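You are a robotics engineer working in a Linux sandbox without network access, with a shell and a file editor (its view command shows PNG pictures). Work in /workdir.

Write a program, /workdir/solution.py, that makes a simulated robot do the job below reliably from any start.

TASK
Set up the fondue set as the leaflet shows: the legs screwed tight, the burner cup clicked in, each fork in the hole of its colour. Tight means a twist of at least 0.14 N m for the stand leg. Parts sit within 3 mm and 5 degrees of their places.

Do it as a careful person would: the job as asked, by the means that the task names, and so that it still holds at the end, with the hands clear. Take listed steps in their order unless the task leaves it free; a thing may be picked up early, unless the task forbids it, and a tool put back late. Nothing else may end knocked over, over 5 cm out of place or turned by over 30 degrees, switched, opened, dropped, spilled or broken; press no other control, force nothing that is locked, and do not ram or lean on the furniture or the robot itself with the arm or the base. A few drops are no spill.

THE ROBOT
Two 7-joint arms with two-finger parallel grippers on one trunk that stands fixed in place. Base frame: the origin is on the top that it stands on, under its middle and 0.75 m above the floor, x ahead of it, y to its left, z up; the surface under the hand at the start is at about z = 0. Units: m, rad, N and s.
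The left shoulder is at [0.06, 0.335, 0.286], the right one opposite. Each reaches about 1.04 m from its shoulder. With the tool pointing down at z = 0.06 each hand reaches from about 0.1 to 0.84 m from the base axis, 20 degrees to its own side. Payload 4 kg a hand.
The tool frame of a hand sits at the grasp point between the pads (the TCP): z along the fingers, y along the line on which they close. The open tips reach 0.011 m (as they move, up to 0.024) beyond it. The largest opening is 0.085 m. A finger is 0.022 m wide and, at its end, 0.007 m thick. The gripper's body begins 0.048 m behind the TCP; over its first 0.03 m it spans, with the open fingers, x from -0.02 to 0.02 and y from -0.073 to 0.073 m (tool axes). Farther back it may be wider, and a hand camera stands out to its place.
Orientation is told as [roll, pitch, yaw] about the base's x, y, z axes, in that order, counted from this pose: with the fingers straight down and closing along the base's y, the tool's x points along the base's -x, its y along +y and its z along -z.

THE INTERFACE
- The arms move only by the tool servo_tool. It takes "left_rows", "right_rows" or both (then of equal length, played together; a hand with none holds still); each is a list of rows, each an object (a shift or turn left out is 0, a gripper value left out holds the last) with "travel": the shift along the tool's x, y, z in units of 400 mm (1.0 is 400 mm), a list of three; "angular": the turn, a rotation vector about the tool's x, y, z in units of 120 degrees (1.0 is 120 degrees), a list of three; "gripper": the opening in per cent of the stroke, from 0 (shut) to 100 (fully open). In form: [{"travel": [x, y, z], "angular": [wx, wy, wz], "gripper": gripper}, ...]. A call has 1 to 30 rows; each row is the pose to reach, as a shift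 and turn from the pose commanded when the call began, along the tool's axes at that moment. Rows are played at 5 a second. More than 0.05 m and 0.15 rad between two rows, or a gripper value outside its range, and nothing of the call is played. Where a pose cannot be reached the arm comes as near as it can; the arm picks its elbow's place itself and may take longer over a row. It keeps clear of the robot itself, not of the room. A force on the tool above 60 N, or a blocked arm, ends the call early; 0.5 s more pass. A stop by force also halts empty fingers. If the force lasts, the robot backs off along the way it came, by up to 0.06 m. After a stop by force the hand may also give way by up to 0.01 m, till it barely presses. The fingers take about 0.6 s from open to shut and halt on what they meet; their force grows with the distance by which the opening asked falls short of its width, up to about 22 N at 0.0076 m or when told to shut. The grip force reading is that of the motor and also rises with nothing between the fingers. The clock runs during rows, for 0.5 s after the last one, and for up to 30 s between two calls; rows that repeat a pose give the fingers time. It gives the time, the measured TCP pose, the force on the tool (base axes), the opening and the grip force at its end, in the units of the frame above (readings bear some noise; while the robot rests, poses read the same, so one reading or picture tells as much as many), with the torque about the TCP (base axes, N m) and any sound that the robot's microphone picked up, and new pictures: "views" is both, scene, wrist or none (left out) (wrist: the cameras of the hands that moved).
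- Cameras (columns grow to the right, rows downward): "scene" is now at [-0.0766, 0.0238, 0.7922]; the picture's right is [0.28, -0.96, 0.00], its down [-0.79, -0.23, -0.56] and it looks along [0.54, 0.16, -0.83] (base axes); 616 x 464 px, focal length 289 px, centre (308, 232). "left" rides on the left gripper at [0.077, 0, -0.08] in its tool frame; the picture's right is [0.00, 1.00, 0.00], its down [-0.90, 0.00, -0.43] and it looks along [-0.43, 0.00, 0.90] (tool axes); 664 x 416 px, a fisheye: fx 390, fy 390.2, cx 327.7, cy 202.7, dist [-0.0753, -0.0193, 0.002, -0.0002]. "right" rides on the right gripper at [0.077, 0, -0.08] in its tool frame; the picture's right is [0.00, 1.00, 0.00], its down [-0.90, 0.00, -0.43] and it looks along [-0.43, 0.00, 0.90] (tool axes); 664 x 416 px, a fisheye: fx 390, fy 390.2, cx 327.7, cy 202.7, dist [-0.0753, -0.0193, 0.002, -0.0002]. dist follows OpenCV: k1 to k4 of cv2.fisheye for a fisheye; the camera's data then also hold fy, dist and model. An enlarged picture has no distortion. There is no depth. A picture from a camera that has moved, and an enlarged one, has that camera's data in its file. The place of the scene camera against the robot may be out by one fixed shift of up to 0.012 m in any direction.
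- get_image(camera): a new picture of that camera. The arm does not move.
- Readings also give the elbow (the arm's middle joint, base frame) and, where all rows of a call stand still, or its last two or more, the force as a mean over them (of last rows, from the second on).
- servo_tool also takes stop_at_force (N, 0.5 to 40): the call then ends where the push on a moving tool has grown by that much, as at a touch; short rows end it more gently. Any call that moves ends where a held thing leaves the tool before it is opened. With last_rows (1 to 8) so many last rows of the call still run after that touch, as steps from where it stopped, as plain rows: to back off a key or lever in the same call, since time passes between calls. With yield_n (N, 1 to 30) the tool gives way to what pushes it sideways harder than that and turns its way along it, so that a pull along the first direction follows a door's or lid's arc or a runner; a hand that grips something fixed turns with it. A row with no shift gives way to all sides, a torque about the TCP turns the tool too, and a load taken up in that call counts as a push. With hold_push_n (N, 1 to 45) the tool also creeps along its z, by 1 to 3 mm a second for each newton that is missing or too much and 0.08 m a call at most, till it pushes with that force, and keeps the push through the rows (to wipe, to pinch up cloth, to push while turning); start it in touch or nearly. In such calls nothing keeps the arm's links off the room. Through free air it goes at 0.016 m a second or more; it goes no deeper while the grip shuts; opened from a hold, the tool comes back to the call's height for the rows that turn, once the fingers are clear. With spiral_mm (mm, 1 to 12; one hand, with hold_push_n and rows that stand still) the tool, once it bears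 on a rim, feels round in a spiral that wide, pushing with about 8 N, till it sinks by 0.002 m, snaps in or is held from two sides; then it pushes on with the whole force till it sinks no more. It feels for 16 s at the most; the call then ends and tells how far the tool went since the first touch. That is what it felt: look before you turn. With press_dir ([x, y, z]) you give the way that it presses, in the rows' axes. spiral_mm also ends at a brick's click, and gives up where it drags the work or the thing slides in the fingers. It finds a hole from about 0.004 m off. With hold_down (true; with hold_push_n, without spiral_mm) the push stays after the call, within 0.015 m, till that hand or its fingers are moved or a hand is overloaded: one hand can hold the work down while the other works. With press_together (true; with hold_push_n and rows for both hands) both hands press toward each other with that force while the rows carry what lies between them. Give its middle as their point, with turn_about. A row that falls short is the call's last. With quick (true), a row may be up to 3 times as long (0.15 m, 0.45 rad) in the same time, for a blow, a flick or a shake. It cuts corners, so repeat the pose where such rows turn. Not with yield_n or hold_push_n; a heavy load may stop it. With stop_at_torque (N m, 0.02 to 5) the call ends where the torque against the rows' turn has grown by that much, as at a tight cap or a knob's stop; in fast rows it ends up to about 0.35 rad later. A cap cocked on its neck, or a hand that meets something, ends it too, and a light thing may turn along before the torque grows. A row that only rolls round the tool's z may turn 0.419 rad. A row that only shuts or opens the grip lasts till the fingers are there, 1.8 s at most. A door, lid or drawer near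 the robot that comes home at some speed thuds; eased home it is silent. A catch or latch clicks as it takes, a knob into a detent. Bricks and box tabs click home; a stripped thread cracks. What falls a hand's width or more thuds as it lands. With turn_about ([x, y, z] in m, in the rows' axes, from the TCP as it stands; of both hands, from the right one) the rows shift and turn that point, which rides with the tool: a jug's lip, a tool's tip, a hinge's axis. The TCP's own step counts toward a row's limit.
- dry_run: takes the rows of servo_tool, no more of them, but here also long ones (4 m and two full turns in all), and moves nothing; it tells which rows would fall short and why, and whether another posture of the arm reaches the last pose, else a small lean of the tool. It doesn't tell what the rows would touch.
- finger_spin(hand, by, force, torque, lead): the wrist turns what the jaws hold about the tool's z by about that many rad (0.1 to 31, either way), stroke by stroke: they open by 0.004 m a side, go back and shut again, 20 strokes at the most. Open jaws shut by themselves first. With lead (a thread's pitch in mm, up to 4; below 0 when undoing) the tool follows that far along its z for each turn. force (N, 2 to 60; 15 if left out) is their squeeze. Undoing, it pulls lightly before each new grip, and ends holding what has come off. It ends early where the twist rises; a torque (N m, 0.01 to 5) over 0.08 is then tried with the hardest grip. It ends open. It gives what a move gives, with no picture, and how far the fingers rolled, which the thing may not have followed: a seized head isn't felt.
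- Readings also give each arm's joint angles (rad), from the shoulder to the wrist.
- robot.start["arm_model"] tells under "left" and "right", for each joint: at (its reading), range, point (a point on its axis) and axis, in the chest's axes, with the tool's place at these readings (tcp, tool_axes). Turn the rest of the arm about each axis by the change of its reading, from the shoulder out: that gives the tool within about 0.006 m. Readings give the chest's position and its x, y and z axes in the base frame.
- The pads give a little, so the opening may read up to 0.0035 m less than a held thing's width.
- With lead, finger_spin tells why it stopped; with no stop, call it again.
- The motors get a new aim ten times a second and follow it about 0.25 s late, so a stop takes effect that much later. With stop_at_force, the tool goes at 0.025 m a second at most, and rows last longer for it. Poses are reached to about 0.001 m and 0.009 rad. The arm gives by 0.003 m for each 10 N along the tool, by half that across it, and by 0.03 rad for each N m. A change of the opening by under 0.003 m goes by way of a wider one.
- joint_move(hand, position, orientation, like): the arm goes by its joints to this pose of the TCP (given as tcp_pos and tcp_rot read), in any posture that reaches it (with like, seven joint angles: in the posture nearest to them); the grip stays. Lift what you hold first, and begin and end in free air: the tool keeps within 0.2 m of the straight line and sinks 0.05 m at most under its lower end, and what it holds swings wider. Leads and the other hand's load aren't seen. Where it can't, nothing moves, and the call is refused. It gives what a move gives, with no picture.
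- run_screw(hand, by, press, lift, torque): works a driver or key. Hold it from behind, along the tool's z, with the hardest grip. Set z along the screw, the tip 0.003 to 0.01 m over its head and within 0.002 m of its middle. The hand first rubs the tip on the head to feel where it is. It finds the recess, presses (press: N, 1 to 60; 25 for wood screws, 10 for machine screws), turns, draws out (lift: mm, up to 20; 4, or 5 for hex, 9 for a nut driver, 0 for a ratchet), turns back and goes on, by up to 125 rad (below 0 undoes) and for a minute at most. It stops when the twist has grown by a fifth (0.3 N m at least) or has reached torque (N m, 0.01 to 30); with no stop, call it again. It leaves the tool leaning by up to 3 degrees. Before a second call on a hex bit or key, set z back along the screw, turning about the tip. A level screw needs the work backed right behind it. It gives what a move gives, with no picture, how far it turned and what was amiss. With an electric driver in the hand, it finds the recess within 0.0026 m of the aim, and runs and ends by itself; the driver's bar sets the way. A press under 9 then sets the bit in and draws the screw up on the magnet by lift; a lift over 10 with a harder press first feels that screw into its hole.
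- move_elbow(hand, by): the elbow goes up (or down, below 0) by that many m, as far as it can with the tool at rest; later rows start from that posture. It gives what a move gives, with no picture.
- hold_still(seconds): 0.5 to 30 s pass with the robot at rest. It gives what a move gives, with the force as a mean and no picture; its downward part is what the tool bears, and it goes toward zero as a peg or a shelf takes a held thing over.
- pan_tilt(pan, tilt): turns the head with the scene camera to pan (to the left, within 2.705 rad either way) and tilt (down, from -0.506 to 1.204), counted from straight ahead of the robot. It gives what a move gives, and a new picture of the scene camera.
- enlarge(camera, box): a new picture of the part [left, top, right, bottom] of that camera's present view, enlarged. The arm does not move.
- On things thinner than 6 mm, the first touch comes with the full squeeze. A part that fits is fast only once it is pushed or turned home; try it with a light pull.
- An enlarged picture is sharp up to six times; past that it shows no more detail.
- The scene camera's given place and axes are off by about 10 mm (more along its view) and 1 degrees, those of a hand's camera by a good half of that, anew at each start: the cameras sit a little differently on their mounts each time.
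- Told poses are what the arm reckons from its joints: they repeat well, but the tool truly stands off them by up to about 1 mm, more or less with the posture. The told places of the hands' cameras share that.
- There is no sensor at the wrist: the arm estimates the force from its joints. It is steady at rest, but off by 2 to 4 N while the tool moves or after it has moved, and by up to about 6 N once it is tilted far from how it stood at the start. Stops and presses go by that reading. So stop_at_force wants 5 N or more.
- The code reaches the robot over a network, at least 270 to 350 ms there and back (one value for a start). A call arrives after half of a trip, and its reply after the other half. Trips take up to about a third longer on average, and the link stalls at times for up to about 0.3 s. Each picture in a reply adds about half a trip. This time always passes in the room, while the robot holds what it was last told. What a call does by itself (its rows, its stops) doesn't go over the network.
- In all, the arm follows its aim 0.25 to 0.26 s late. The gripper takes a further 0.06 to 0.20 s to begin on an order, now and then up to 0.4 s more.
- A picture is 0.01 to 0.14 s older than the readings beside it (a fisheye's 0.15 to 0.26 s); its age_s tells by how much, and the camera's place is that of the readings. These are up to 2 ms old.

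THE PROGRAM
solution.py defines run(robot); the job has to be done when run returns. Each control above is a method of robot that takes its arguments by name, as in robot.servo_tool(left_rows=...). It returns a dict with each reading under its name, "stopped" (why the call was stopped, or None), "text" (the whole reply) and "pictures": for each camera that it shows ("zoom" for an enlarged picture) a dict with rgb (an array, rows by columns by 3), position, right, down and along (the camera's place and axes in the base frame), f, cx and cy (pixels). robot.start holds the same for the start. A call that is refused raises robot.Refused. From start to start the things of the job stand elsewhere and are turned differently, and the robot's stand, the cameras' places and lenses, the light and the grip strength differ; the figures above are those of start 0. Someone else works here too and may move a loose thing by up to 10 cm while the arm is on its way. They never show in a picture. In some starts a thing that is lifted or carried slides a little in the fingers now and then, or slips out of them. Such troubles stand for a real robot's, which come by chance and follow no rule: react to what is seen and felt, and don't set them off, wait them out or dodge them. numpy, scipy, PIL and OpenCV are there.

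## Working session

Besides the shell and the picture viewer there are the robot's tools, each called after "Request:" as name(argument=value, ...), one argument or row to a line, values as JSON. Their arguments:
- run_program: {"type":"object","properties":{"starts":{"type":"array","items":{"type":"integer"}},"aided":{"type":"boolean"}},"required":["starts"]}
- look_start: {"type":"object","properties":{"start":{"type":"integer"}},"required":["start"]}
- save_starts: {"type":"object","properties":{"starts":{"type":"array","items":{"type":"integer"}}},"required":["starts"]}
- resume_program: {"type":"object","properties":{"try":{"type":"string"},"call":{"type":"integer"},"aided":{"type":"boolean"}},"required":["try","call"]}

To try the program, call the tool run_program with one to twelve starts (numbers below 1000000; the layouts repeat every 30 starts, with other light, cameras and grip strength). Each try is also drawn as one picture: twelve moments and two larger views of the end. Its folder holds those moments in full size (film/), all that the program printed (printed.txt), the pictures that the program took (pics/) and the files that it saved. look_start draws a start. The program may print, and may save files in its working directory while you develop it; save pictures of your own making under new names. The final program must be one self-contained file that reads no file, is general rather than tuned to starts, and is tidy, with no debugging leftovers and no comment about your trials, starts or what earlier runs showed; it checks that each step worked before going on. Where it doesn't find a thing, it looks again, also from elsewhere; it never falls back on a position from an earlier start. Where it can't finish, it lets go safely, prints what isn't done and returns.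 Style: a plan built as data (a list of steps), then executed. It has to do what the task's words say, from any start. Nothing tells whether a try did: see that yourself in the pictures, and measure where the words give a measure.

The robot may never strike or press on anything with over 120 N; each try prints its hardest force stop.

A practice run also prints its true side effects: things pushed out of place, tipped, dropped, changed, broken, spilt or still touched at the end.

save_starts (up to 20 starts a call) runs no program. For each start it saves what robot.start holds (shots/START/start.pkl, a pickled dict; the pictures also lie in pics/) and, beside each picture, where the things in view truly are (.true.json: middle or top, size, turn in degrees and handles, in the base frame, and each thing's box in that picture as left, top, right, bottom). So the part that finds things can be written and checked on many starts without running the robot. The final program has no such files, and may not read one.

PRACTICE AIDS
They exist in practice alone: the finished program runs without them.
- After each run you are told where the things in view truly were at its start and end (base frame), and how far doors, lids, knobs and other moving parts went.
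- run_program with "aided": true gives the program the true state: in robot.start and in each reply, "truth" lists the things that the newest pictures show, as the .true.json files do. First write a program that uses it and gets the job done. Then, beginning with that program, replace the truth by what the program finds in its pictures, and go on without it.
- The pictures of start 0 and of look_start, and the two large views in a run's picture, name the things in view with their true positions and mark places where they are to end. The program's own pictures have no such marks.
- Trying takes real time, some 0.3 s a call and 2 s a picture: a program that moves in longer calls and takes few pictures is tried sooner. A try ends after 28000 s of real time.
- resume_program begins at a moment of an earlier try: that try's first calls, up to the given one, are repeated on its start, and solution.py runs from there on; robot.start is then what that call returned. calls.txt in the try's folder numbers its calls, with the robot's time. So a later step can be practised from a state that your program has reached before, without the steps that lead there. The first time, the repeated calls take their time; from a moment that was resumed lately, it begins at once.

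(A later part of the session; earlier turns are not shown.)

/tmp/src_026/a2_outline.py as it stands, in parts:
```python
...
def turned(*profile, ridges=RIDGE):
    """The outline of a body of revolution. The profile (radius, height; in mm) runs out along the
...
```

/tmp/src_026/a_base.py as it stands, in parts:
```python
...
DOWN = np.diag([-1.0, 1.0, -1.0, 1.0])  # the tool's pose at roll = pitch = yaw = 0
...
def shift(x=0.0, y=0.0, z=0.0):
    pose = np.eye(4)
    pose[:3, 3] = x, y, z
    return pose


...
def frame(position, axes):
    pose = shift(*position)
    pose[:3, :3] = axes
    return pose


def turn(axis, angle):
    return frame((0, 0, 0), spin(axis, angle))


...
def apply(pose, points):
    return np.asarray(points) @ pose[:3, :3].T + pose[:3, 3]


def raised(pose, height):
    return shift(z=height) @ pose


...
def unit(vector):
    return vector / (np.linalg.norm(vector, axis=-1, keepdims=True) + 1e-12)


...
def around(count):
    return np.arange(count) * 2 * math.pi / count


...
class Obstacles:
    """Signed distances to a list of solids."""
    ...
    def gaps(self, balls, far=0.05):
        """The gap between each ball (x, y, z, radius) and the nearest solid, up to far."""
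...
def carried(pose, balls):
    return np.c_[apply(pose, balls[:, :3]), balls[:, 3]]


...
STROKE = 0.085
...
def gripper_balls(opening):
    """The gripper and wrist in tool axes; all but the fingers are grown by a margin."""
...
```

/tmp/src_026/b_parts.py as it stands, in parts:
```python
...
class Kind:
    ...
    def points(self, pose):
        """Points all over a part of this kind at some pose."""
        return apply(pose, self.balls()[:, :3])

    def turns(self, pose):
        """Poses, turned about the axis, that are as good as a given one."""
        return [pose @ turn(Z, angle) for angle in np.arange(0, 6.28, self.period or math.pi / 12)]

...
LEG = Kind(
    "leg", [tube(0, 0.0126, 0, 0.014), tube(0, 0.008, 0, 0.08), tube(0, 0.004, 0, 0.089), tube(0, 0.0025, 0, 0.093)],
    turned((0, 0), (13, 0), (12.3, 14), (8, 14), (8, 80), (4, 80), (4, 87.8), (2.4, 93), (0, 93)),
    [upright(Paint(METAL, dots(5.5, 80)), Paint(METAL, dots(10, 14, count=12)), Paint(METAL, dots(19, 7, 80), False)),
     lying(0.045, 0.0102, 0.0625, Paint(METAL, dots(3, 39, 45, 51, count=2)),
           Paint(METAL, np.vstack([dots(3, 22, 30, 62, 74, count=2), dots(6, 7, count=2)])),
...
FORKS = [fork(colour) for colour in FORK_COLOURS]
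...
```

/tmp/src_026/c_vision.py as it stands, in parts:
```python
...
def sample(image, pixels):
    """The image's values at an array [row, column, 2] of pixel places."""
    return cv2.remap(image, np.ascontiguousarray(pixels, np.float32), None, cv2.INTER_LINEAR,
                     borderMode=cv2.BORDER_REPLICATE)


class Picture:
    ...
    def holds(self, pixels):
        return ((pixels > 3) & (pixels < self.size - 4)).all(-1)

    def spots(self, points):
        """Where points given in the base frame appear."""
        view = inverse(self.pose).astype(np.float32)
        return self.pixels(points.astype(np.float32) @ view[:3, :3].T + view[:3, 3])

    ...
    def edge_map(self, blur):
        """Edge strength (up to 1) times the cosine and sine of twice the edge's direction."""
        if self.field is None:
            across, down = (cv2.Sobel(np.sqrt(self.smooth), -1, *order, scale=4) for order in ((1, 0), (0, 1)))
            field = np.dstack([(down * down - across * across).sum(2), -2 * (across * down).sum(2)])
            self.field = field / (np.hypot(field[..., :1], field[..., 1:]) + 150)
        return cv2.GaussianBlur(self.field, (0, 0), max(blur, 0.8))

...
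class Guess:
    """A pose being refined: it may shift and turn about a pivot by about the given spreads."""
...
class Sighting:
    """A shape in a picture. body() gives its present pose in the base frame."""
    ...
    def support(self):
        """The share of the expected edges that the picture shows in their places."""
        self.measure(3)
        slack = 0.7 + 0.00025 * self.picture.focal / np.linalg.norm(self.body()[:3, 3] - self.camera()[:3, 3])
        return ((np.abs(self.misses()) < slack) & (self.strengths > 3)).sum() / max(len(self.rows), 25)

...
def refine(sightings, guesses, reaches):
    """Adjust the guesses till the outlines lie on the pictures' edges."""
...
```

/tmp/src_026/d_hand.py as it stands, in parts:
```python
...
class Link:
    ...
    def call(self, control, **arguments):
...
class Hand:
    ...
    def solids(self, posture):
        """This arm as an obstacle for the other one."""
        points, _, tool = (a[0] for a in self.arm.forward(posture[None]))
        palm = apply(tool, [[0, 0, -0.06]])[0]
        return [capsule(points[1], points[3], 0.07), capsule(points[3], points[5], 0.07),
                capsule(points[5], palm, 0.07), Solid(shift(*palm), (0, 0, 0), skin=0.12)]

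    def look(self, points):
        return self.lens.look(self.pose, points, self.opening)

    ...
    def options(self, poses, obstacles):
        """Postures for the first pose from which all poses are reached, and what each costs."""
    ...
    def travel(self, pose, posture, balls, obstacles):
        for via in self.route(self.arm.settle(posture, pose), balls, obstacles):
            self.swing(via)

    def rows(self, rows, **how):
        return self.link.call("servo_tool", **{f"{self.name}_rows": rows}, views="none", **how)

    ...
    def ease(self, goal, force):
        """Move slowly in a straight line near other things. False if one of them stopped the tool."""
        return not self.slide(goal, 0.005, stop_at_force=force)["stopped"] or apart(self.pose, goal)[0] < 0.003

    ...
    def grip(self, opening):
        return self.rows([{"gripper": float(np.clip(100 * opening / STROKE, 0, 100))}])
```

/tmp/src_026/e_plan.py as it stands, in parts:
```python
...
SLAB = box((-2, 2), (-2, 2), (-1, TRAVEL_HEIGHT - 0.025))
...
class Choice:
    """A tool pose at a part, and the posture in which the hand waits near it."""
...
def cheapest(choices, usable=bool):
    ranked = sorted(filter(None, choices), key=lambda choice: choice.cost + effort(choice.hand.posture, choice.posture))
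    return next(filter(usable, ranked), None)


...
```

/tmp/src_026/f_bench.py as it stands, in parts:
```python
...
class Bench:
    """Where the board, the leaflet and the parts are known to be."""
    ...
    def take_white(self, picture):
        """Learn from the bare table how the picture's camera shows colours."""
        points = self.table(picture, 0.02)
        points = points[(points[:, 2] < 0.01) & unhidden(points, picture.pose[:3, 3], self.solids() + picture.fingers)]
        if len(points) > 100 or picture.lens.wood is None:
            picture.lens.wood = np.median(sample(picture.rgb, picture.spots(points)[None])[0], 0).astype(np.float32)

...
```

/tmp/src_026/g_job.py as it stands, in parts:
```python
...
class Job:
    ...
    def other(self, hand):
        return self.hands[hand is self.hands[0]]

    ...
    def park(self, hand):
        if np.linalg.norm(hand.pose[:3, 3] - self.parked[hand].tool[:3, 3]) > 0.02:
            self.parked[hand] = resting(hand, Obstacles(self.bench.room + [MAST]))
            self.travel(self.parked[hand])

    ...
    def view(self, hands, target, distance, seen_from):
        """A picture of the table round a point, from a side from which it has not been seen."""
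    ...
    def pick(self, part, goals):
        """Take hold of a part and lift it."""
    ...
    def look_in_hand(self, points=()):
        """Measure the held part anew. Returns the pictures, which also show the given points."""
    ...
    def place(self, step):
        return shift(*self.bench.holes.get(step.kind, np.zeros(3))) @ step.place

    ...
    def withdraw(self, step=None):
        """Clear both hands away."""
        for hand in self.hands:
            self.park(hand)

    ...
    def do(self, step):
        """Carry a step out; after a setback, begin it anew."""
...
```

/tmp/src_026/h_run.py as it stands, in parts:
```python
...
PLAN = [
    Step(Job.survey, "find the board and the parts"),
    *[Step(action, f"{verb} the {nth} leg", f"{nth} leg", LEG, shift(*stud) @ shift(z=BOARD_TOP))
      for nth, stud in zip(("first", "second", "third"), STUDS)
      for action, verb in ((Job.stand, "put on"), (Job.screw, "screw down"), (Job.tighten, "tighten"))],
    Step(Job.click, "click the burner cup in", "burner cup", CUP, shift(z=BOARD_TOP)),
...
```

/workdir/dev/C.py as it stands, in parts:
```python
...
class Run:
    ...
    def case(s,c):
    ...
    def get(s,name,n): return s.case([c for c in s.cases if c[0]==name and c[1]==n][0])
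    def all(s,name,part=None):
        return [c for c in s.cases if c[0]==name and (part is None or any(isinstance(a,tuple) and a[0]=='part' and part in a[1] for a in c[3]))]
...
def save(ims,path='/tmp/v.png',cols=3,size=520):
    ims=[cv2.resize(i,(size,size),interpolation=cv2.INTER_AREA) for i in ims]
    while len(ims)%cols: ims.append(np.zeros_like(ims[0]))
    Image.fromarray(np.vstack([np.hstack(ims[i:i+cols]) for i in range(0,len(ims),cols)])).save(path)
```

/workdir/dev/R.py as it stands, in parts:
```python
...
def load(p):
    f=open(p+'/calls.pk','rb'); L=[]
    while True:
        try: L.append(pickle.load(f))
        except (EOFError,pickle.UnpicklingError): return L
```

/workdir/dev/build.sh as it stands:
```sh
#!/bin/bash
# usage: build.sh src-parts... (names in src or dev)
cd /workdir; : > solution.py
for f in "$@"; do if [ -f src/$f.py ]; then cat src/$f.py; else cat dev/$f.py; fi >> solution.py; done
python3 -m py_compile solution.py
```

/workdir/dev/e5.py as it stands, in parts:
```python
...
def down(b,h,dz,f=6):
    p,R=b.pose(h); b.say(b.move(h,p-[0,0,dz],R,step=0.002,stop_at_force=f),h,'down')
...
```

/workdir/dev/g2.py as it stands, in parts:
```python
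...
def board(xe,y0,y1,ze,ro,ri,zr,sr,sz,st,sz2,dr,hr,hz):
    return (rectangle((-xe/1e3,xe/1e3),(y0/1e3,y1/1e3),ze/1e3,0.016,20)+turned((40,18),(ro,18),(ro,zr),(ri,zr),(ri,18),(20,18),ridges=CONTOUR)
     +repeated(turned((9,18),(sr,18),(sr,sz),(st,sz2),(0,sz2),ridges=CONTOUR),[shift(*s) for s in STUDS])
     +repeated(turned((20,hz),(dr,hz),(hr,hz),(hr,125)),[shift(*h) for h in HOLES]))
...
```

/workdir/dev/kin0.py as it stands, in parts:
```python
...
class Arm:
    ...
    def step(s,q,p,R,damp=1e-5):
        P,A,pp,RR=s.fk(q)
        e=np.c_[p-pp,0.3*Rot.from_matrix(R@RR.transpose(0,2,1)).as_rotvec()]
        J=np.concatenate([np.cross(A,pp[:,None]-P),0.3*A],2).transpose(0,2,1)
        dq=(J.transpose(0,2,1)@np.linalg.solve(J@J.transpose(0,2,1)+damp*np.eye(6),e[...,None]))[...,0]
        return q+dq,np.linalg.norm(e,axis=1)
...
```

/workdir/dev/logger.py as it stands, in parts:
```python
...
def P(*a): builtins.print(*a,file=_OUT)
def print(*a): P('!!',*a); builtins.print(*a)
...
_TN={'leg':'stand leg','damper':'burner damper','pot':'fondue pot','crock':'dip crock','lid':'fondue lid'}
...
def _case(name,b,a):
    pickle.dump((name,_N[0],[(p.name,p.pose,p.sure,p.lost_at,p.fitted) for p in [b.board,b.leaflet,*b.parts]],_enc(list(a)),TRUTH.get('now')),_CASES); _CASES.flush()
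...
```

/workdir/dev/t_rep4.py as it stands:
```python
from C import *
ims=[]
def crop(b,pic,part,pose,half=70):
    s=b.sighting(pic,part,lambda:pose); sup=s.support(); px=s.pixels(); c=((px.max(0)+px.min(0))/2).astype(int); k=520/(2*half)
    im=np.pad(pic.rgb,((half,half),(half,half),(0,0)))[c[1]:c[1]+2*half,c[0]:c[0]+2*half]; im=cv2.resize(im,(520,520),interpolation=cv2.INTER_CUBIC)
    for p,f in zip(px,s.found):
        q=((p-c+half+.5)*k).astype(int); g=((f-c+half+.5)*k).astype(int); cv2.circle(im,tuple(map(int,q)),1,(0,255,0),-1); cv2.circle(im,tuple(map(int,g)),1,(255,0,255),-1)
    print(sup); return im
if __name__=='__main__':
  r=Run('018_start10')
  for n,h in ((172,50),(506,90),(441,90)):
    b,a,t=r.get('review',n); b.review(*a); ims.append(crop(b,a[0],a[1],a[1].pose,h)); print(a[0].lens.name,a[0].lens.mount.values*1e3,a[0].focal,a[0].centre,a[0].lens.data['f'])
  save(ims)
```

View /tmp/v.png

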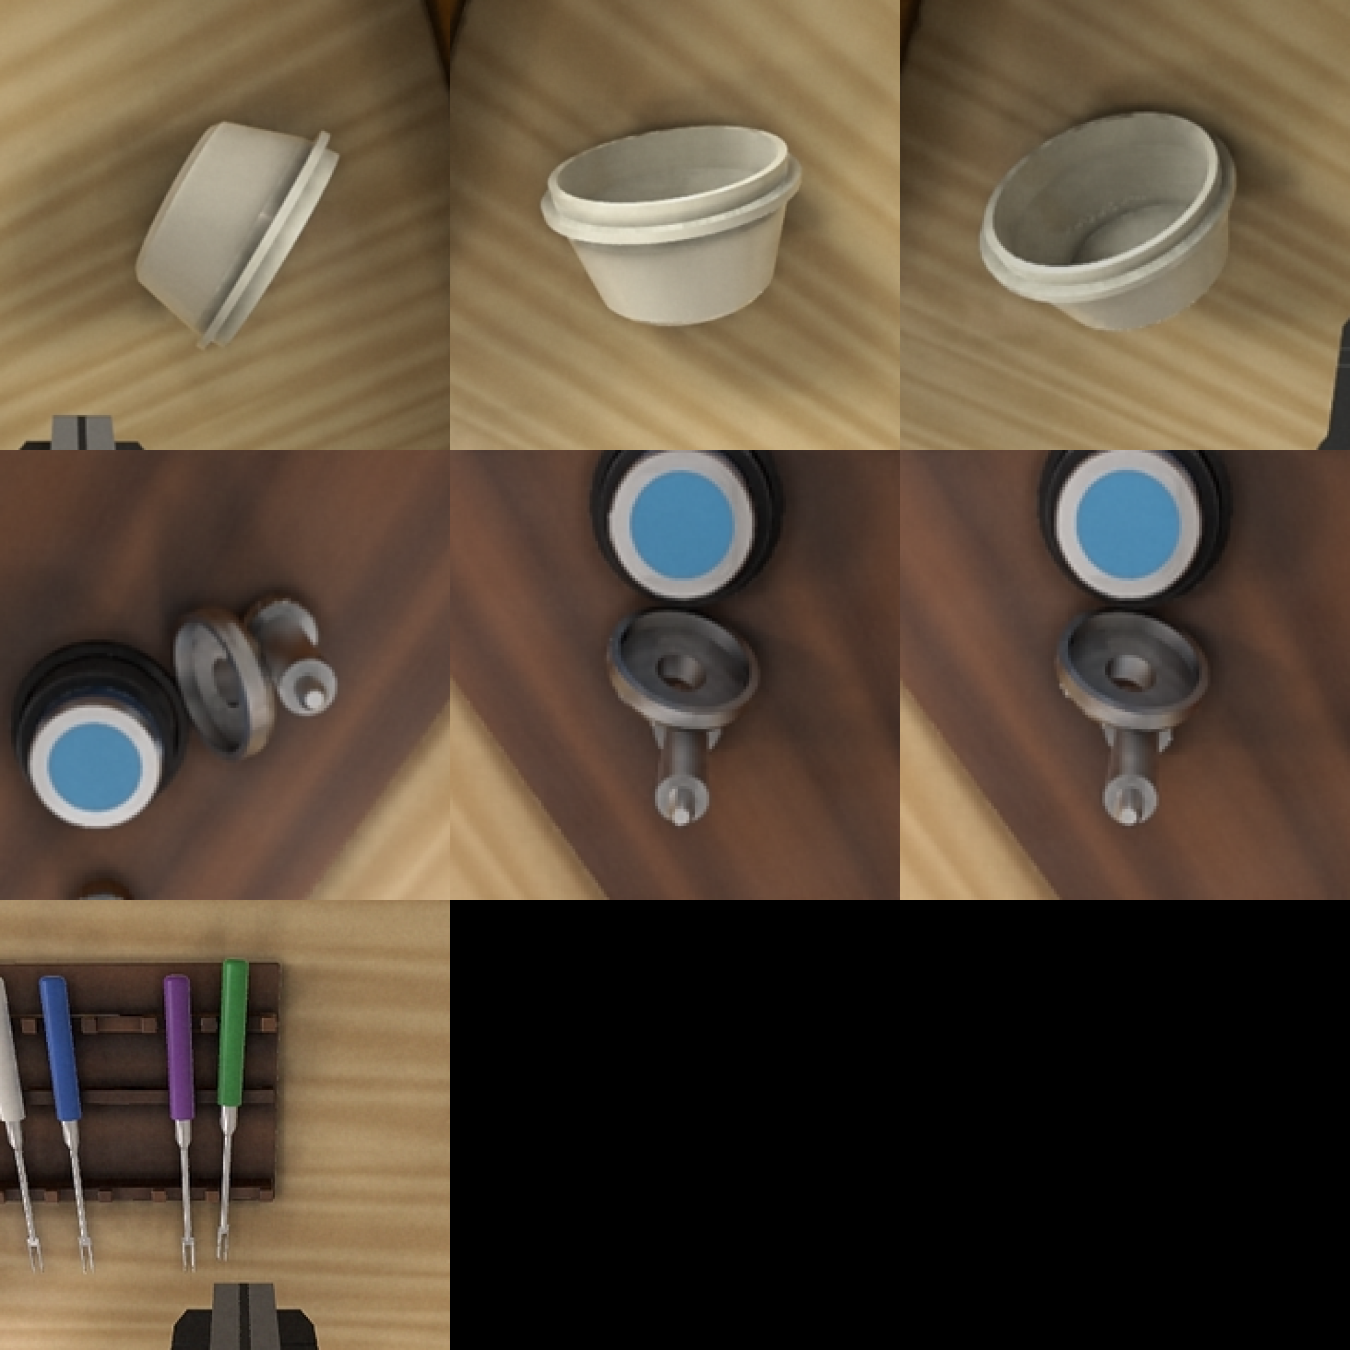

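```bash
cd /workdir/dev; cat R.py; cat > t_slips.py <<'E'
import glob,os,numpy as np
from R import load
for d in sorted(glob.glob('/workdir/runs/0[12]*_start*')):
    if not os.path.exists(d+'/calls.pk') or not os.path.exists(d+'/out.txt'): continue
    L=load(d); step={}
    for l in open(d+'/out.txt'):
        if l.startswith('=='): step[int(l.split('#')[1].split()[0])]=l[3:].split(' #')[0]
    ev=[]
    for r in L[1:]:
        if isinstance(r[3],dict) and 'left the tool' in str(r[3].get('stopped')):
            h='left' if '(left' in r[3]['stopped'] else 'right'
            s=step[max(k for k in step if k<r[0])]
            ev.append('   #%d %s %s z %.0f %s'%(r[0],s,r[1],r[3][h+'_tcp_pos'][2]*1e3,r[3].get('heard')))
    print(os.path.basename(d),end='\n' if ev else ' ')
    for e in ev: print(e)
E
python3 t_slips.py
```

```text
import pickle
def load(p):
    f=open(p+'/calls.pk','rb'); L=[]
    while True:
        try: L.append(pickle.load(f))
        except (EOFError,pickle.UnpicklingError): return LTraceback (most recent call last):
  File "/workdir/dev/t_slips.py", line 7, in <module>
    if l.startswith('=='): step[int(l.split('#')[1].split()[0])]=l[3:].split(' #')[0]
                                    ~~~~~~~~~~~~^^^
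IndexError: list index out of range
```

```bash
cd /workdir/dev; sed -i "s/if l.startswith('=='):/if l.startswith('==') and '#' in l:/; s/if not os.path.exists(d+'\/calls.pk')/if d.split('\/')[-1]<'018' or not os.path.exists(d+'\/calls.pk')/" t_slips.py; python3 t_slips.py
```

```text
018_start0 018_start1
   #236 put the damper on the tin joint_move z 216 thud
018_start10 018_start11 018_start12 018_start2
   #175 click the burner cup in servo_tool z 126 None
   #397 put the lid on servo_tool z 182 None
018_start25 018_start4 018_start5 018_start7 018_start8 018_start9
   #399 put the lid on joint_move z 205 None
024_start0 024_start11 024_start12 024_start13 024_start14 024_start15 024_start16 024_start17 024_start18 024_start19 024_start25 024_start4 025_start12 025_start20 025_start21 025_start22 025_start23 025_start24 025_start26 025_start27 025_start28 025_start29 025_start3
   #259 tighten the third leg servo_tool z 45 None
025_start6
   #272 click the burner cup in servo_tool z 148 None
026_start121
   #411 put the crock into the pot joint_move z 227 thud
026_start122
   #274 click the burner cup in servo_tool z 160 None
026_start124
   #332 put the damper on the tin joint_move z 170 thud
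026_start125 026_start127
   #587 put the white fork into its hole servo_tool z 136 None
026_start128 026_start129
   #393 put the pot on the ring servo_tool z 168 None
   #409 put the pot on the ring servo_tool z 158 None
026_start130
   #580 put the green fork into its hole servo_tool z 137 None
026_start138 026_start140 026_start142 026_start146 
```

```bash
cd /workdir
cat > dev/x3.py <<'E'


def run(robot):
    cv2.setNumThreads(1)
    job = Job(robot, PLAN); job.do(PLAN[0]); b = job.bench
    seed = int(abs(robot.start['left_tcp_pos'][0]) * 1e4); rng = np.random.default_rng(seed); DISPLAY = SHOW
    names = ['lid', 'crock', 'pot', 'pot ring', 'damper', 'fuel tin', 'burner cup', 'first leg', 'red fork', 'white fork', 'blue fork', 'yellow fork']
    for name in names:
        step = [s for s in PLAN if s.part == name][0]; part = job.parts[name]; kind = part.kind
        P('== drop', name, '#%d' % _N[0])
        try:
            old = part.pose
            job.pick(part, lambda: kind.turns(b.board.pose @ job.place(step)))
            load = job.load; hand = load.hand; job.look_in_hand()
            def go(h, tools):
                ob = Obstacles(job.solids(h, planning=False) + [SLAB]); ch = []
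                for t in tools:
                    if ob.gaps(carried(t, gripper_balls(h.opening))).min() < .02: continue
                    ch += [Choice(c, h, t, t, q) for q, c in zip(*h.options([t], ob))]
                c = cheapest(ch)
                if c: job.travel(c)
                return c
            if DISPLAY and kind not in FORKS and kind is not LEG:
                side = 1 if hand.name == 'left' else -1; other = job.other(hand)
                go(hand, [shift(.36, b.board.pose[1, 3] * .3 + side * .1, .42) @ turn(X, -side * a) @ turn(Z, r) @ DOWN for a in (1.57, 1.8) for r in around(8)])
                pose = hand.pose @ load.held
                for off in (.45, 1.0):
                    if go(other, [pose @ turn(Z, a) @ turn(Y, off) @ turn(Z, r) @ shift(z=-.13) for a in around(8) for r in around(6)]):
                        pic = other.look(kind.points(pose)); _case('show', b, [pic, part, pose])
                job.park(other)
            here = old[:3, 3] * [1, 1, 0]; there = (b.board.pose @ job.place(step))[:3, 3] * [1, 1, 0]
            at = here + rng.uniform(0, .9) * (there - here); at[0] = max(at[0], .24)
            tilt = 0 if kind in FORKS or kind is LEG else rng.choice([.5, 1.2, 1.6, 1.9])
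            if kind in FORKS:
                tools = [shift(*at) @ shift(z=.16 + .05 * k) @ turn(Z, rng.uniform(-.7, .7)) @ turn(Y, -rng.uniform(0, .5)) @ frame((0, 0, 0), hand.pose[:3, :3]) for k in range(4) for _ in range(4)]
            else:
                tools = [shift(*at) @ shift(z=z) @ turn(Z, y) @ turn(Y, s * tilt) @ DOWN for z in (.2, .24) for y in around(12) for s in (1, -1)]
            go(hand, tools)
            v = hand.pose[:3, :3].T @ unit(there - here) * rng.uniform(0, .02)
            hand.rows([{'travel': (v * k / .4).tolist(), 'gripper': 0 if k < 2 else 100} for k in range(1, 6)])
            job.load = None; part.pose = None
            job.link.call('hold_still', seconds=3)
            hand.ease(raised(hand.pose, .04), 15)
            seen, pics = [], []
            tn = _TN.get(kind.name, kind.name.replace(' fork', ' fondue fork'))
            for k in range(3):
                pic = job.view(job.hands, at, .28, seen)
                if pic: b.take_white(pic); pics.append(pic)
                ts = [t for t in TRUTH.get('now') or [] if t['name'] == tn]
                if ts and k == 0:
                    t = min(ts, key=lambda t: np.linalg.norm(t['centre'] - at) - (kind is LEG) * t['tilt'])
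                    P('   landed', t['centre'], 'tilt', t['tilt'], 'from', at * 1e3)
                    if np.linalg.norm((t['centre'] - at)[:2]) > .12: at = np.array(t['centre']) * [1, 1, 0]
            _case('locate', b, [pics, part, at])
        except (Setback, Hopeless) as e:
            P('!!', e)
            if job.load:
                job.load.hand.grip(STROKE); job.load = None
            part.pose = None
        b.parts.remove(part) if False else None
        part.pose = shift(5, 5, 0)
    job.withdraw()
E
(echo; echo "SHOW=True") > dev/x3s.py
dev/build.sh a_base a2_outline b_parts c_vision d_hand e_plan f_bench g_job logger h_run x3s x3
```

```text
(no output)
```

Request:
run_program(
  starts=[1,9],
  aided=true,
)

```text
start 1: the program ran to its end; ended at 1425 s after 617 calls; force stops 0; side effects: fondue pot was dropped, not set down; fondue fuel was dropped, not set down; fondue lid was dropped, not set down; fondue damper was dropped, not set down; fondue crock was dropped, not set down; picture: runs/027_start1/film.png
truly, at the start (base frame, m): red fondue fork middle [0.381, -0.188, 0.022], turned -89.0 degrees; yellow fondue fork middle [0.379, -0.092, 0.022], turned -89.0 degrees; green fondue fork middle [0.381, -0.252, 0.022], turned -89.0 degrees; blue fondue fork middle [0.38, -0.156, 0.022], turned -89.0 degrees; white fondue fork middle [0.38, -0.124, 0.022], turned -89.0 degrees; purple fondue fork middle [0.381, -0.22, 0.022], turned -89.0 degrees; fuel tin middle [0.237, -0.04, 0.019], turned 94.0 degrees; burner damper middle [0.286, -0.345, 0.009], turned 148.0 degrees; pot ring middle [0.319, 0.36, 0.008], turned -80.0 degrees; fondue pot middle [0.566, 0.473, 0.031], turned 100.0 degrees; dip crock middle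 [0.178, 0.536, 0.029], turned -73.0 degrees; fondue lid middle [0.427, -0.39, 0.019], turned 99.0 degrees; stand leg middle [0.201, 0.288, 0.047], turned 63.0 degrees; stand leg middle [0.216, -0.206, 0.047], turned 9.0 degrees; stand leg middle [0.107, 0.056, 0.047], turned 38.0 degrees; burner cup middle [0.235, 0.049, 0.012], turned -11.0 degrees
truly, at the end (base frame, m): red fondue fork middle [0.156, -0.068, 0.006], turned 142.0 degrees; yellow fondue fork middle [0.422, 0.097, 0.024], turned -91.0 degrees; green fondue fork middle [0.376, -0.25, 0.022], turned -100.0 degrees; blue fondue fork middle [0.438, -0.13, 0.034], turned -149.0 degrees; white fondue fork middle [0.376, -0.131, 0.022], turned -90.0 degrees; purple fondue fork middle [0.373, -0.237, 0.023], turned 77.0 degrees; fuel tin middle [0.406, 0.139, 0.04], turned -109.0 degrees; burner damper middle [0.364, -0.053, 0.023], turned -173.0 degrees; pot ring middle [0.318, 0.361, 0.008], turned -80.0 degrees; fondue pot middle [0.453, 0.19, 0.049], turned -172.0 degrees; dip crock middle [0.343, 0.304, 0.04], turned -148.0 degrees; fondue lid middle [0.275, 0.089, 0.04], turned 107.0 degrees; stand leg middle [0.201, 0.288, 0.047], turned 63.0 degrees; stand leg middle [0.216, -0.206, 0.047], turned 9.0 degrees; stand leg middle [0.272, 0.19, 0.047], turned 49.0 degrees; burner cup middle [0.233, 0.05, 0.012], turned -13.0 degrees

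start 9: the program ran to its end; ended at 1667 s after 661 calls; force stops 0; side effects: fondue crock broken; fondue ring was dropped, not set down; fondue fuel was dropped, not set down; fondue lid was dropped, not set down; fondue leg was dropped, not set down; fondue cup was dropped, not set down; picture: runs/027_start9/film.png
truly, at the start (base frame, m): red fondue fork middle [0.399, -0.29, 0.022], turned -85.0 degrees; yellow fondue fork middle [0.391, -0.194, 0.022], turned -85.0 degrees; green fondue fork middle [0.404, -0.354, 0.022], turned -85.0 degrees; blue fondue fork middle [0.396, -0.258, 0.022], turned -85.0 degrees; white fondue fork middle [0.393, -0.226, 0.022], turned -85.0 degrees; purple fondue fork middle [0.402, -0.322, 0.022], turned -85.0 degrees; fuel tin middle [0.191, -0.343, 0.019], turned 125.0 degrees; burner damper middle [0.302, -0.439, 0.009], turned 11.0 degrees; pot ring middle [0.298, 0.264, 0.008], turned -89.0 degrees; fondue pot middle [0.455, 0.297, 0.031], turned 96.0 degrees; dip crock middle [0.251, 0.432, 0.029], turned 96.0 degrees; fondue lid middle [0.451, -0.471, 0.019], turned -10.0 degrees; stand leg middle [0.167, -0.006, 0.047], turned -6.0 degrees; stand leg middle [0.248, 0.031, 0.047], turned -8.0 degrees; stand leg middle [0.177, 0.096, 0.047], turned 33.0 degrees; burner cup middle [0.088, -0.146, 0.012], turned -102.0 degrees
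truly, at the end (base frame, m): red fondue fork middle [0.399, -0.29, 0.022], turned -85.0 degrees; yellow fondue fork middle [0.406, -0.208, 0.024], turned 87.0 degrees; green fondue fork middle [0.405, -0.354, 0.022], turned -85.0 degrees; blue fondue fork middle [0.396, -0.258, 0.022], turned -85.0 degrees; white fondue fork middle [0.394, -0.234, 0.022], turned -84.0 degrees; purple fondue fork middle [0.402, -0.322, 0.022], turned -85.0 degrees; fuel tin middle [0.222, -0.521, 0.023], turned 81.0 degrees; burner damper middle [0.272, -0.404, 0.009], turned -35.0 degrees; pot ring middle [0.341, 0.095, 0.026], turned -179.0 degrees; fondue pot middle [0.476, 0.218, 0.031], turned 62.0 degrees; dip crock middle [-9.095, 2.425, -60.749], turned 163.0 degrees; fondue lid middle [0.437, -0.176, 0.025], turned -32.0 degrees; stand leg middle [0.167, -0.006, 0.047], turned -6.0 degrees; stand leg middle [0.335, -0.013, 0.065], turned 1.0 degrees; stand leg middle [0.126, 0.119, 0.01], turned 71.0 degrees; burner cup middle [0.328, 0.072, 0.046], turned -44.0 degrees
```

```bash
cd /workdir; for s in 1 9; do grep -E "== drop|landed|!!" runs/027_start$s/out.txt | cut -c1-150; done; cd dev; cat > t_show.py <<'E'
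from t_rep4 import *
ims=[]
r=Run(sys.argv[1])
for c in r.all('show'):
    b,a,t=r.case(c); pic,part,pose=a
    if part.name in sys.argv[2].split(','):
        part.pose=None; ims.append(crop(b,pic,part,pose,330) if len(sys.argv)>3 else pic.rgb); print(part.name,c[1])
save(ims,cols=4,size=480)
E
python3 t_show.py 027_start1 "lid,crock,pot,pot ring,damper,fuel tin,burner cup"
```

```text
== drop lid #22
   landed [0.275, 0.089, 0.04] tilt 5 from [403.2   0.7   0.0]
== drop crock #60
   landed [0.339, 0.301, 0.04] tilt 18 from [271.0 367.0   0.0]
== drop pot #94
   landed [0.453, 0.189, 0.049] tilt 0 from [473.2 272.9   0.0]
== drop pot ring #129
!! the fingers met something on their way to the pot ring
== drop damper #176
   landed [0.364, -0.05, 0.026] tilt 152 from [346.4 -75.2   0.0]
== drop fuel tin #224
   landed [0.406, 0.139, 0.04] tilt 171 from [306.0  38.4   0.0]
== drop burner cup #258
!! the burner cup does not stay where it is seen
== drop first leg #503
   landed [0.272, 0.19, 0.047] tilt 0 from [250.4 220.7   0.0]
== drop red fork #530
   landed [0.156, -0.068, 0.006] tilt 90 from [ 300.1 -134.9    0.0]
== drop white fork #556
!! no way was found to take hold of the white fork
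== drop blue fork #562
   landed [0.353, -0.014, 0.134] tilt 90 from [386.1 -43.8   0.0]
== drop yellow fork #588
   landed [0.422, 0.097, 0.024] tilt 90 from [337.4 -23.7   0.0]
== drop lid #23
   landed [0.437, -0.179, 0.024] tilt 174 from [ 420.5 -193.8    0.0]
== drop crock #56
   landed [-9.095, 2.425, -60.749] tilt 88 from [372.8 100.1   0.0]
== drop pot #86
   landed [0.476, 0.218, 0.031] tilt 7 from [438.9 195.7   0.0]
== drop pot ring #122
   landed [0.341, 0.095, 0.026] tilt 0 from [321.4 182.1   0.0]
== drop damper #158
!! the right arm was stopped: stopped (right hand): the held thing left the tool; the commanded pose is now the measured one
== drop fuel tin #177
   landed [0.222, -0.521, 0.023] tilt 90 from [ 291.7 -153.7    0.0]
== drop burner cup #214
   landed [0.328, 0.072, 0.046] tilt 0 from [ 240.0 -120.2    0.0]
== drop first leg #254
   landed [0.126, 0.119, 0.01] tilt 93 from [310.2  -0.9   0.0]
== drop red fork #288
!! the yellow fork was not found
== drop white fork #417
!! the yellow fork was not found
== drop blue fork #498
!! the yellow fork was not found
== drop yellow fork #579
!! the yellow fork was not found
lid 41
lid 44
crock 79
crock 81
pot 114
pot 116
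damper 198
damper 200
fuel tin 242
fuel tin 244
```

View /tmp/v.png

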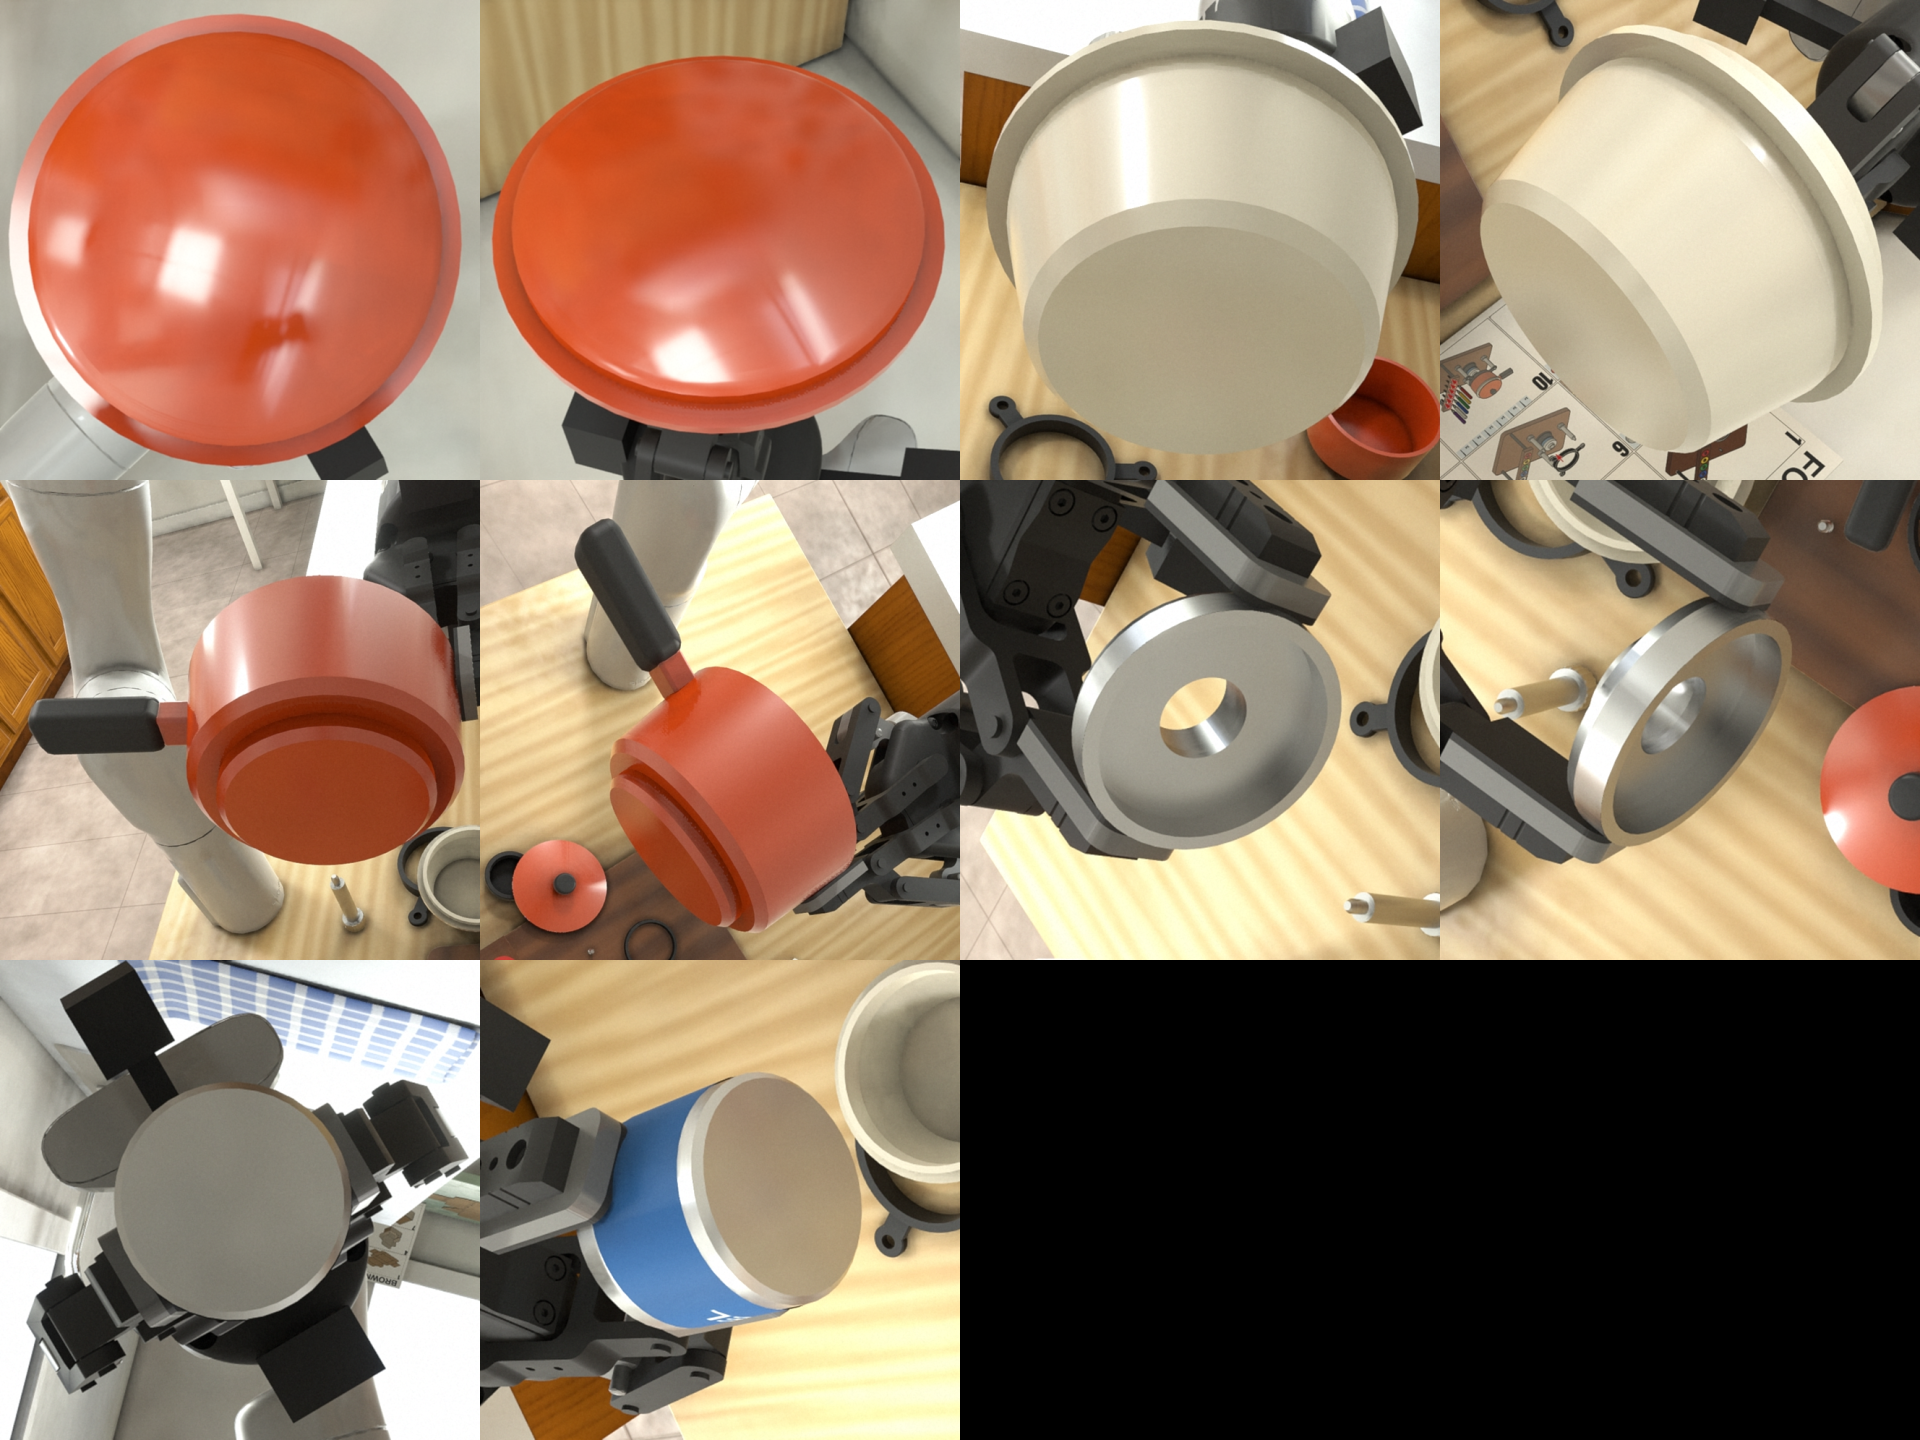

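```bash
cd /workdir/dev; python3 t_show.py 027_start9 "pot ring,burner cup" >/dev/null; cp /tmp/v.png /tmp/v2.png; cat > t_prof.py <<'E'
from t_rep4 import *
from scipy.ndimage import maximum_filter
FULL={'lid':turned((0,0),(46.5,0),(48,1.5),(48,6),(53.9,6),(53.9,9),(12,11)),
'crock':turned((0,0),(39,0),(43,4),(51,46.4),(59,46.4),(59,49.7),(53.2,49.7),(53.2,58),(49.4,58),(49.4,55)),
'pot':turned((0,0),(39,0),(42,3),(42,9),(51,9),(54.2,13),(58,61),(53.9,61),(53.5,56)),
'damper':turned((8.9,10),(8.9,6),(23,6),(23,0),(26.1,0),(26.1,7),(25,10),(13,10)),
'fuel tin':turned((0,0),(21.3,0),(22.4,1),(22.4,4.5),(22.4,30.5),(22.4,37),(21.3,38),(0,38)),
'burner cup':turned((0,0),(27.6,0),(28,23),(27,24),(23.1,24),(23.1,20))}
for rn in ('027_start1','027_start9'):
  r=Run(rn)
  for name in FULL:
    cs=[r.case(c) for c in r.all('show') if c[3][1][1]==name]
    if len(cs)<2: continue
    pics=[c[1][0] for c in cs]; part=cs[0][1][1]; pose=cs[0][1][2]; part.pose=None
    g=Guess(pose,(.003,.003,.0015,.03,.03,0.01)); S=[Sighting(p,FULL[name],lambda:g.pose,part.kind.solids[:1] if 0 else []) for p in pics]
    refine(S,[g],(20,16,12,9,6,4,3,2)); pose=g.pose
    R=np.arange(5,62,.25); Zs=np.arange(-3,62,.25); an=around(60); tot=[]
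    for p in pics:
        F=p.edge_map(1.2); rr,zz=np.meshgrid(R,Zs); P=np.stack([rr.ravel()[:,None]*np.cos(an),rr.ravel()[:,None]*np.sin(an),zz.ravel()[:,None]+0*an],-1)/1000
        px=p.spots(apply(pose,P)); d=unit(np.roll(px,-1,1)-np.roll(px,1,1)); db=np.stack([d[...,0]**2-d[...,1]**2,2*d[...,0]*d[...,1]],-1)
        v=np.concatenate([(sample(F,px[i:i+20000])*db[i:i+20000]).sum(-1)*p.holds(px[i:i+20000]) for i in range(0,len(px),20000)]); tot.append(np.maximum(v,0).mean(1).reshape(rr.shape))
    T=np.sqrt(tot[0]*tot[1]); pk=np.argwhere((T==maximum_filter(T,7))); pk=sorted(pk,key=lambda k:-T[k[0],k[1]])[:9]
    print(rn[4:],name,np.round(g.values*[1e3,1e3,1e3,57,57,57],1),[round(s.support(),2) for s in S],' '.join('(%.1f,%.1f):%.2f'%(R[j],Zs[i],T[i,j]) for i,j in pk))
E
python3 t_prof.py
```

```text
start1 lid [-1.1  0.9  0.6  0.  -0.   0.1] [np.float64(0.47), np.float64(0.61)] (54.0,6.2):0.76 (48.5,2.0):0.59 (52.0,14.2):0.26 (52.5,0.0):0.24 (52.0,-1.8):0.22 (51.0,-3.0):0.21 (50.8,17.2):0.20 (57.0,16.5):0.16 (56.5,20.8):0.13
start1 crock [ 0.3 -0.8 -0.5 -0.9 -0.1 -0.6] [np.float64(0.4), np.float64(0.4)] (59.0,45.8):0.41 (39.2,-0.2):0.27 (43.8,3.8):0.25 (53.0,42.0):0.25 (59.5,49.0):0.22 (53.0,40.0):0.21 (40.8,1.0):0.20 (58.2,53.2):0.19 (53.0,45.8):0.19
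start1 pot [ 1.2  1.8 -3.7  1.6  0.4 -0. ] [np.float64(0.39), np.float64(0.35)] (42.5,2.8):0.50 (39.2,0.2):0.37 (47.2,5.5):0.33 (59.0,57.8):0.31 (50.8,10.0):0.28 (53.5,12.0):0.26 (49.2,7.8):0.23 (53.2,6.5):0.23 (35.8,-2.8):0.21
start1 damper [-0.   0.2 -0.7 -0.4  0.2  0.1] [np.float64(0.61), np.float64(0.66)] (26.2,0.0):0.63 (9.0,7.0):0.53 (23.2,0.0):0.42 (26.2,7.0):0.31 (24.8,10.2):0.30 (27.8,2.0):0.26 (7.5,9.2):0.23 (22.2,-1.5):0.22 (9.8,19.2):0.20
start1 fuel tin [-0.1  0.2  0.2 -1.4 -0.1  0.1] [np.float64(0.38), np.float64(0.6)] (22.2,0.8):0.37 (22.8,4.2):0.31 (24.0,2.5):0.30 (21.5,-1.8):0.29 (23.5,-0.8):0.22 (22.5,36.5):0.22 (22.5,31.0):0.20 (20.2,7.2):0.16 (23.0,13.2):0.15
start9 lid [-0.4 -0.4 -0.8 -0.   0.  -0.2] [np.float64(0.59), np.float64(0.62)] (54.0,6.0):0.52 (48.5,2.0):0.46 (54.0,9.0):0.37 (46.5,0.0):0.28 (52.8,4.5):0.26 (56.0,8.0):0.24 (47.0,5.0):0.21 (49.5,4.0):0.20 (48.8,5.8):0.20
start9 crock [-0.9 -0.9  0.3 -0.7 -0.  -0.5] [np.float64(0.4), np.float64(0.35)] (58.8,46.0):0.43 (59.5,48.8):0.38 (52.8,41.2):0.29 (43.2,3.5):0.26 (56.2,35.2):0.24 (53.2,45.0):0.23 (57.0,38.2):0.21 (55.0,57.0):0.19 (60.5,52.2):0.19
start9 pot [-0.1  4.8 -4.2  1.   0.2 -0.1] [np.float64(0.36), np.float64(0.25)] (54.0,11.8):0.37 (51.2,9.8):0.35 (43.0,3.5):0.23 (52.2,6.0):0.23 (51.8,4.2):0.23 (51.2,2.2):0.22 (45.0,5.0):0.21 (61.2,51.0):0.21 (50.5,-1.0):0.20
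start9 fuel tin [ 0.8 -0.6 -1.  -1.1 -0.6  0.3] [np.float64(0.74), np.float64(0.46)] (22.8,2.8):0.55 (22.2,-0.8):0.49 (22.5,0.8):0.47 (23.0,6.5):0.30 (24.0,28.2):0.29 (20.8,-2.2):0.29 (21.0,-0.5):0.28 (24.2,33.8):0.27 (23.2,8.2):0.25
start9 burner cup [-0.4  0.5 -0.4 -1.  -0.   0. ] [np.float64(0.41), np.float64(0.55)] (27.8,0.0):0.53 (31.0,17.5):0.25 (26.0,-1.5):0.24 (29.0,20.2):0.20 (27.5,-3.0):0.20 (29.2,6.5):0.19 (29.5,7.8):0.19 (27.5,22.2):0.18 (26.2,1.5):0.16
```

View /tmp/v2.png

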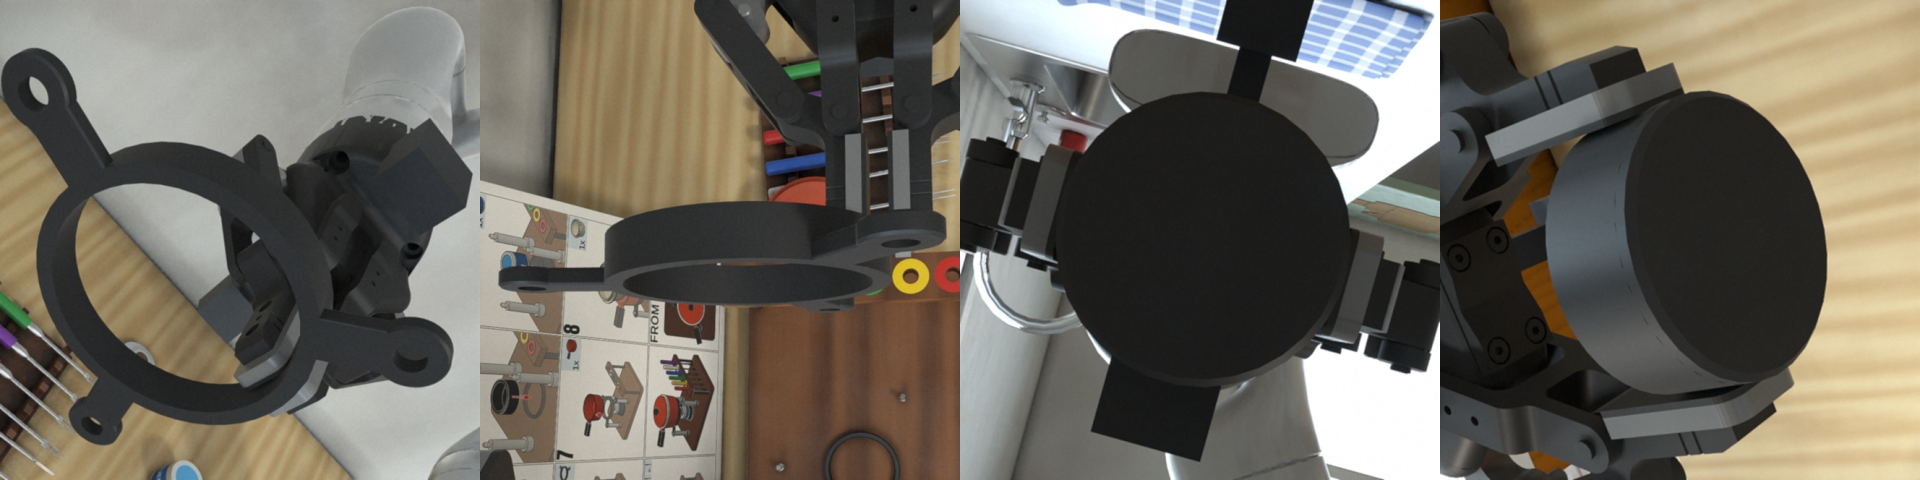

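```bash
cd /workdir/dev; cat > t_drop2.py <<'E'
from C import *
ims=[]
def tr(c,part):
    name=_TN.get(part.kind.name,part.kind.name.replace(' fork',' fondue fork'))
    ts=[t for t in c[4] or [] if t['name']==name]
    return max(ts,key=lambda t:t['tilt']-10*np.linalg.norm(np.array(t['centre'])-c[3][2])) if ts else None
if __name__=='__main__':
  for rn in sys.argv[1:]:
    r=Run(rn)
    for c in r.all('locate'):
        b,a,t=r.case(c); pics,part,at=a; t=tr(c,part)
        if not t or t['centre'][2]<-.1: continue
        pt=np.array(t['centre']); print(rn,c[1],part.name,t)
        for p in pics[:1]:
            px=p.spots(np.array([pt]))[0].astype(int); half=int(.11*p.focal/np.linalg.norm(p.pose[:3,3]-pt))
            ims.append(np.pad(p.rgb,((999,999),(999,999),(0,0)))[px[1]+999-half:px[1]+999+half,px[0]+999-half:px[0]+999+half])
  save(ims,cols=5,size=340)
E
python3 t_drop2.py 027_start1 027_start9 | cut -c1-260
```

```text
Traceback (most recent call last):
  File "/workdir/dev/t_drop2.py", line 11, in <module>
    b,a,t=r.case(c); pics,part,at=a; t=tr(c,part)
                                       ~~^^^^^^^^
  File "/workdir/dev/t_drop2.py", line 4, in tr
    name=_TN.get(part.kind.name,part.kind.name.replace(' fork',' fondue fork'))
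         ^^^
NameError: name '_TN' is not defined
```

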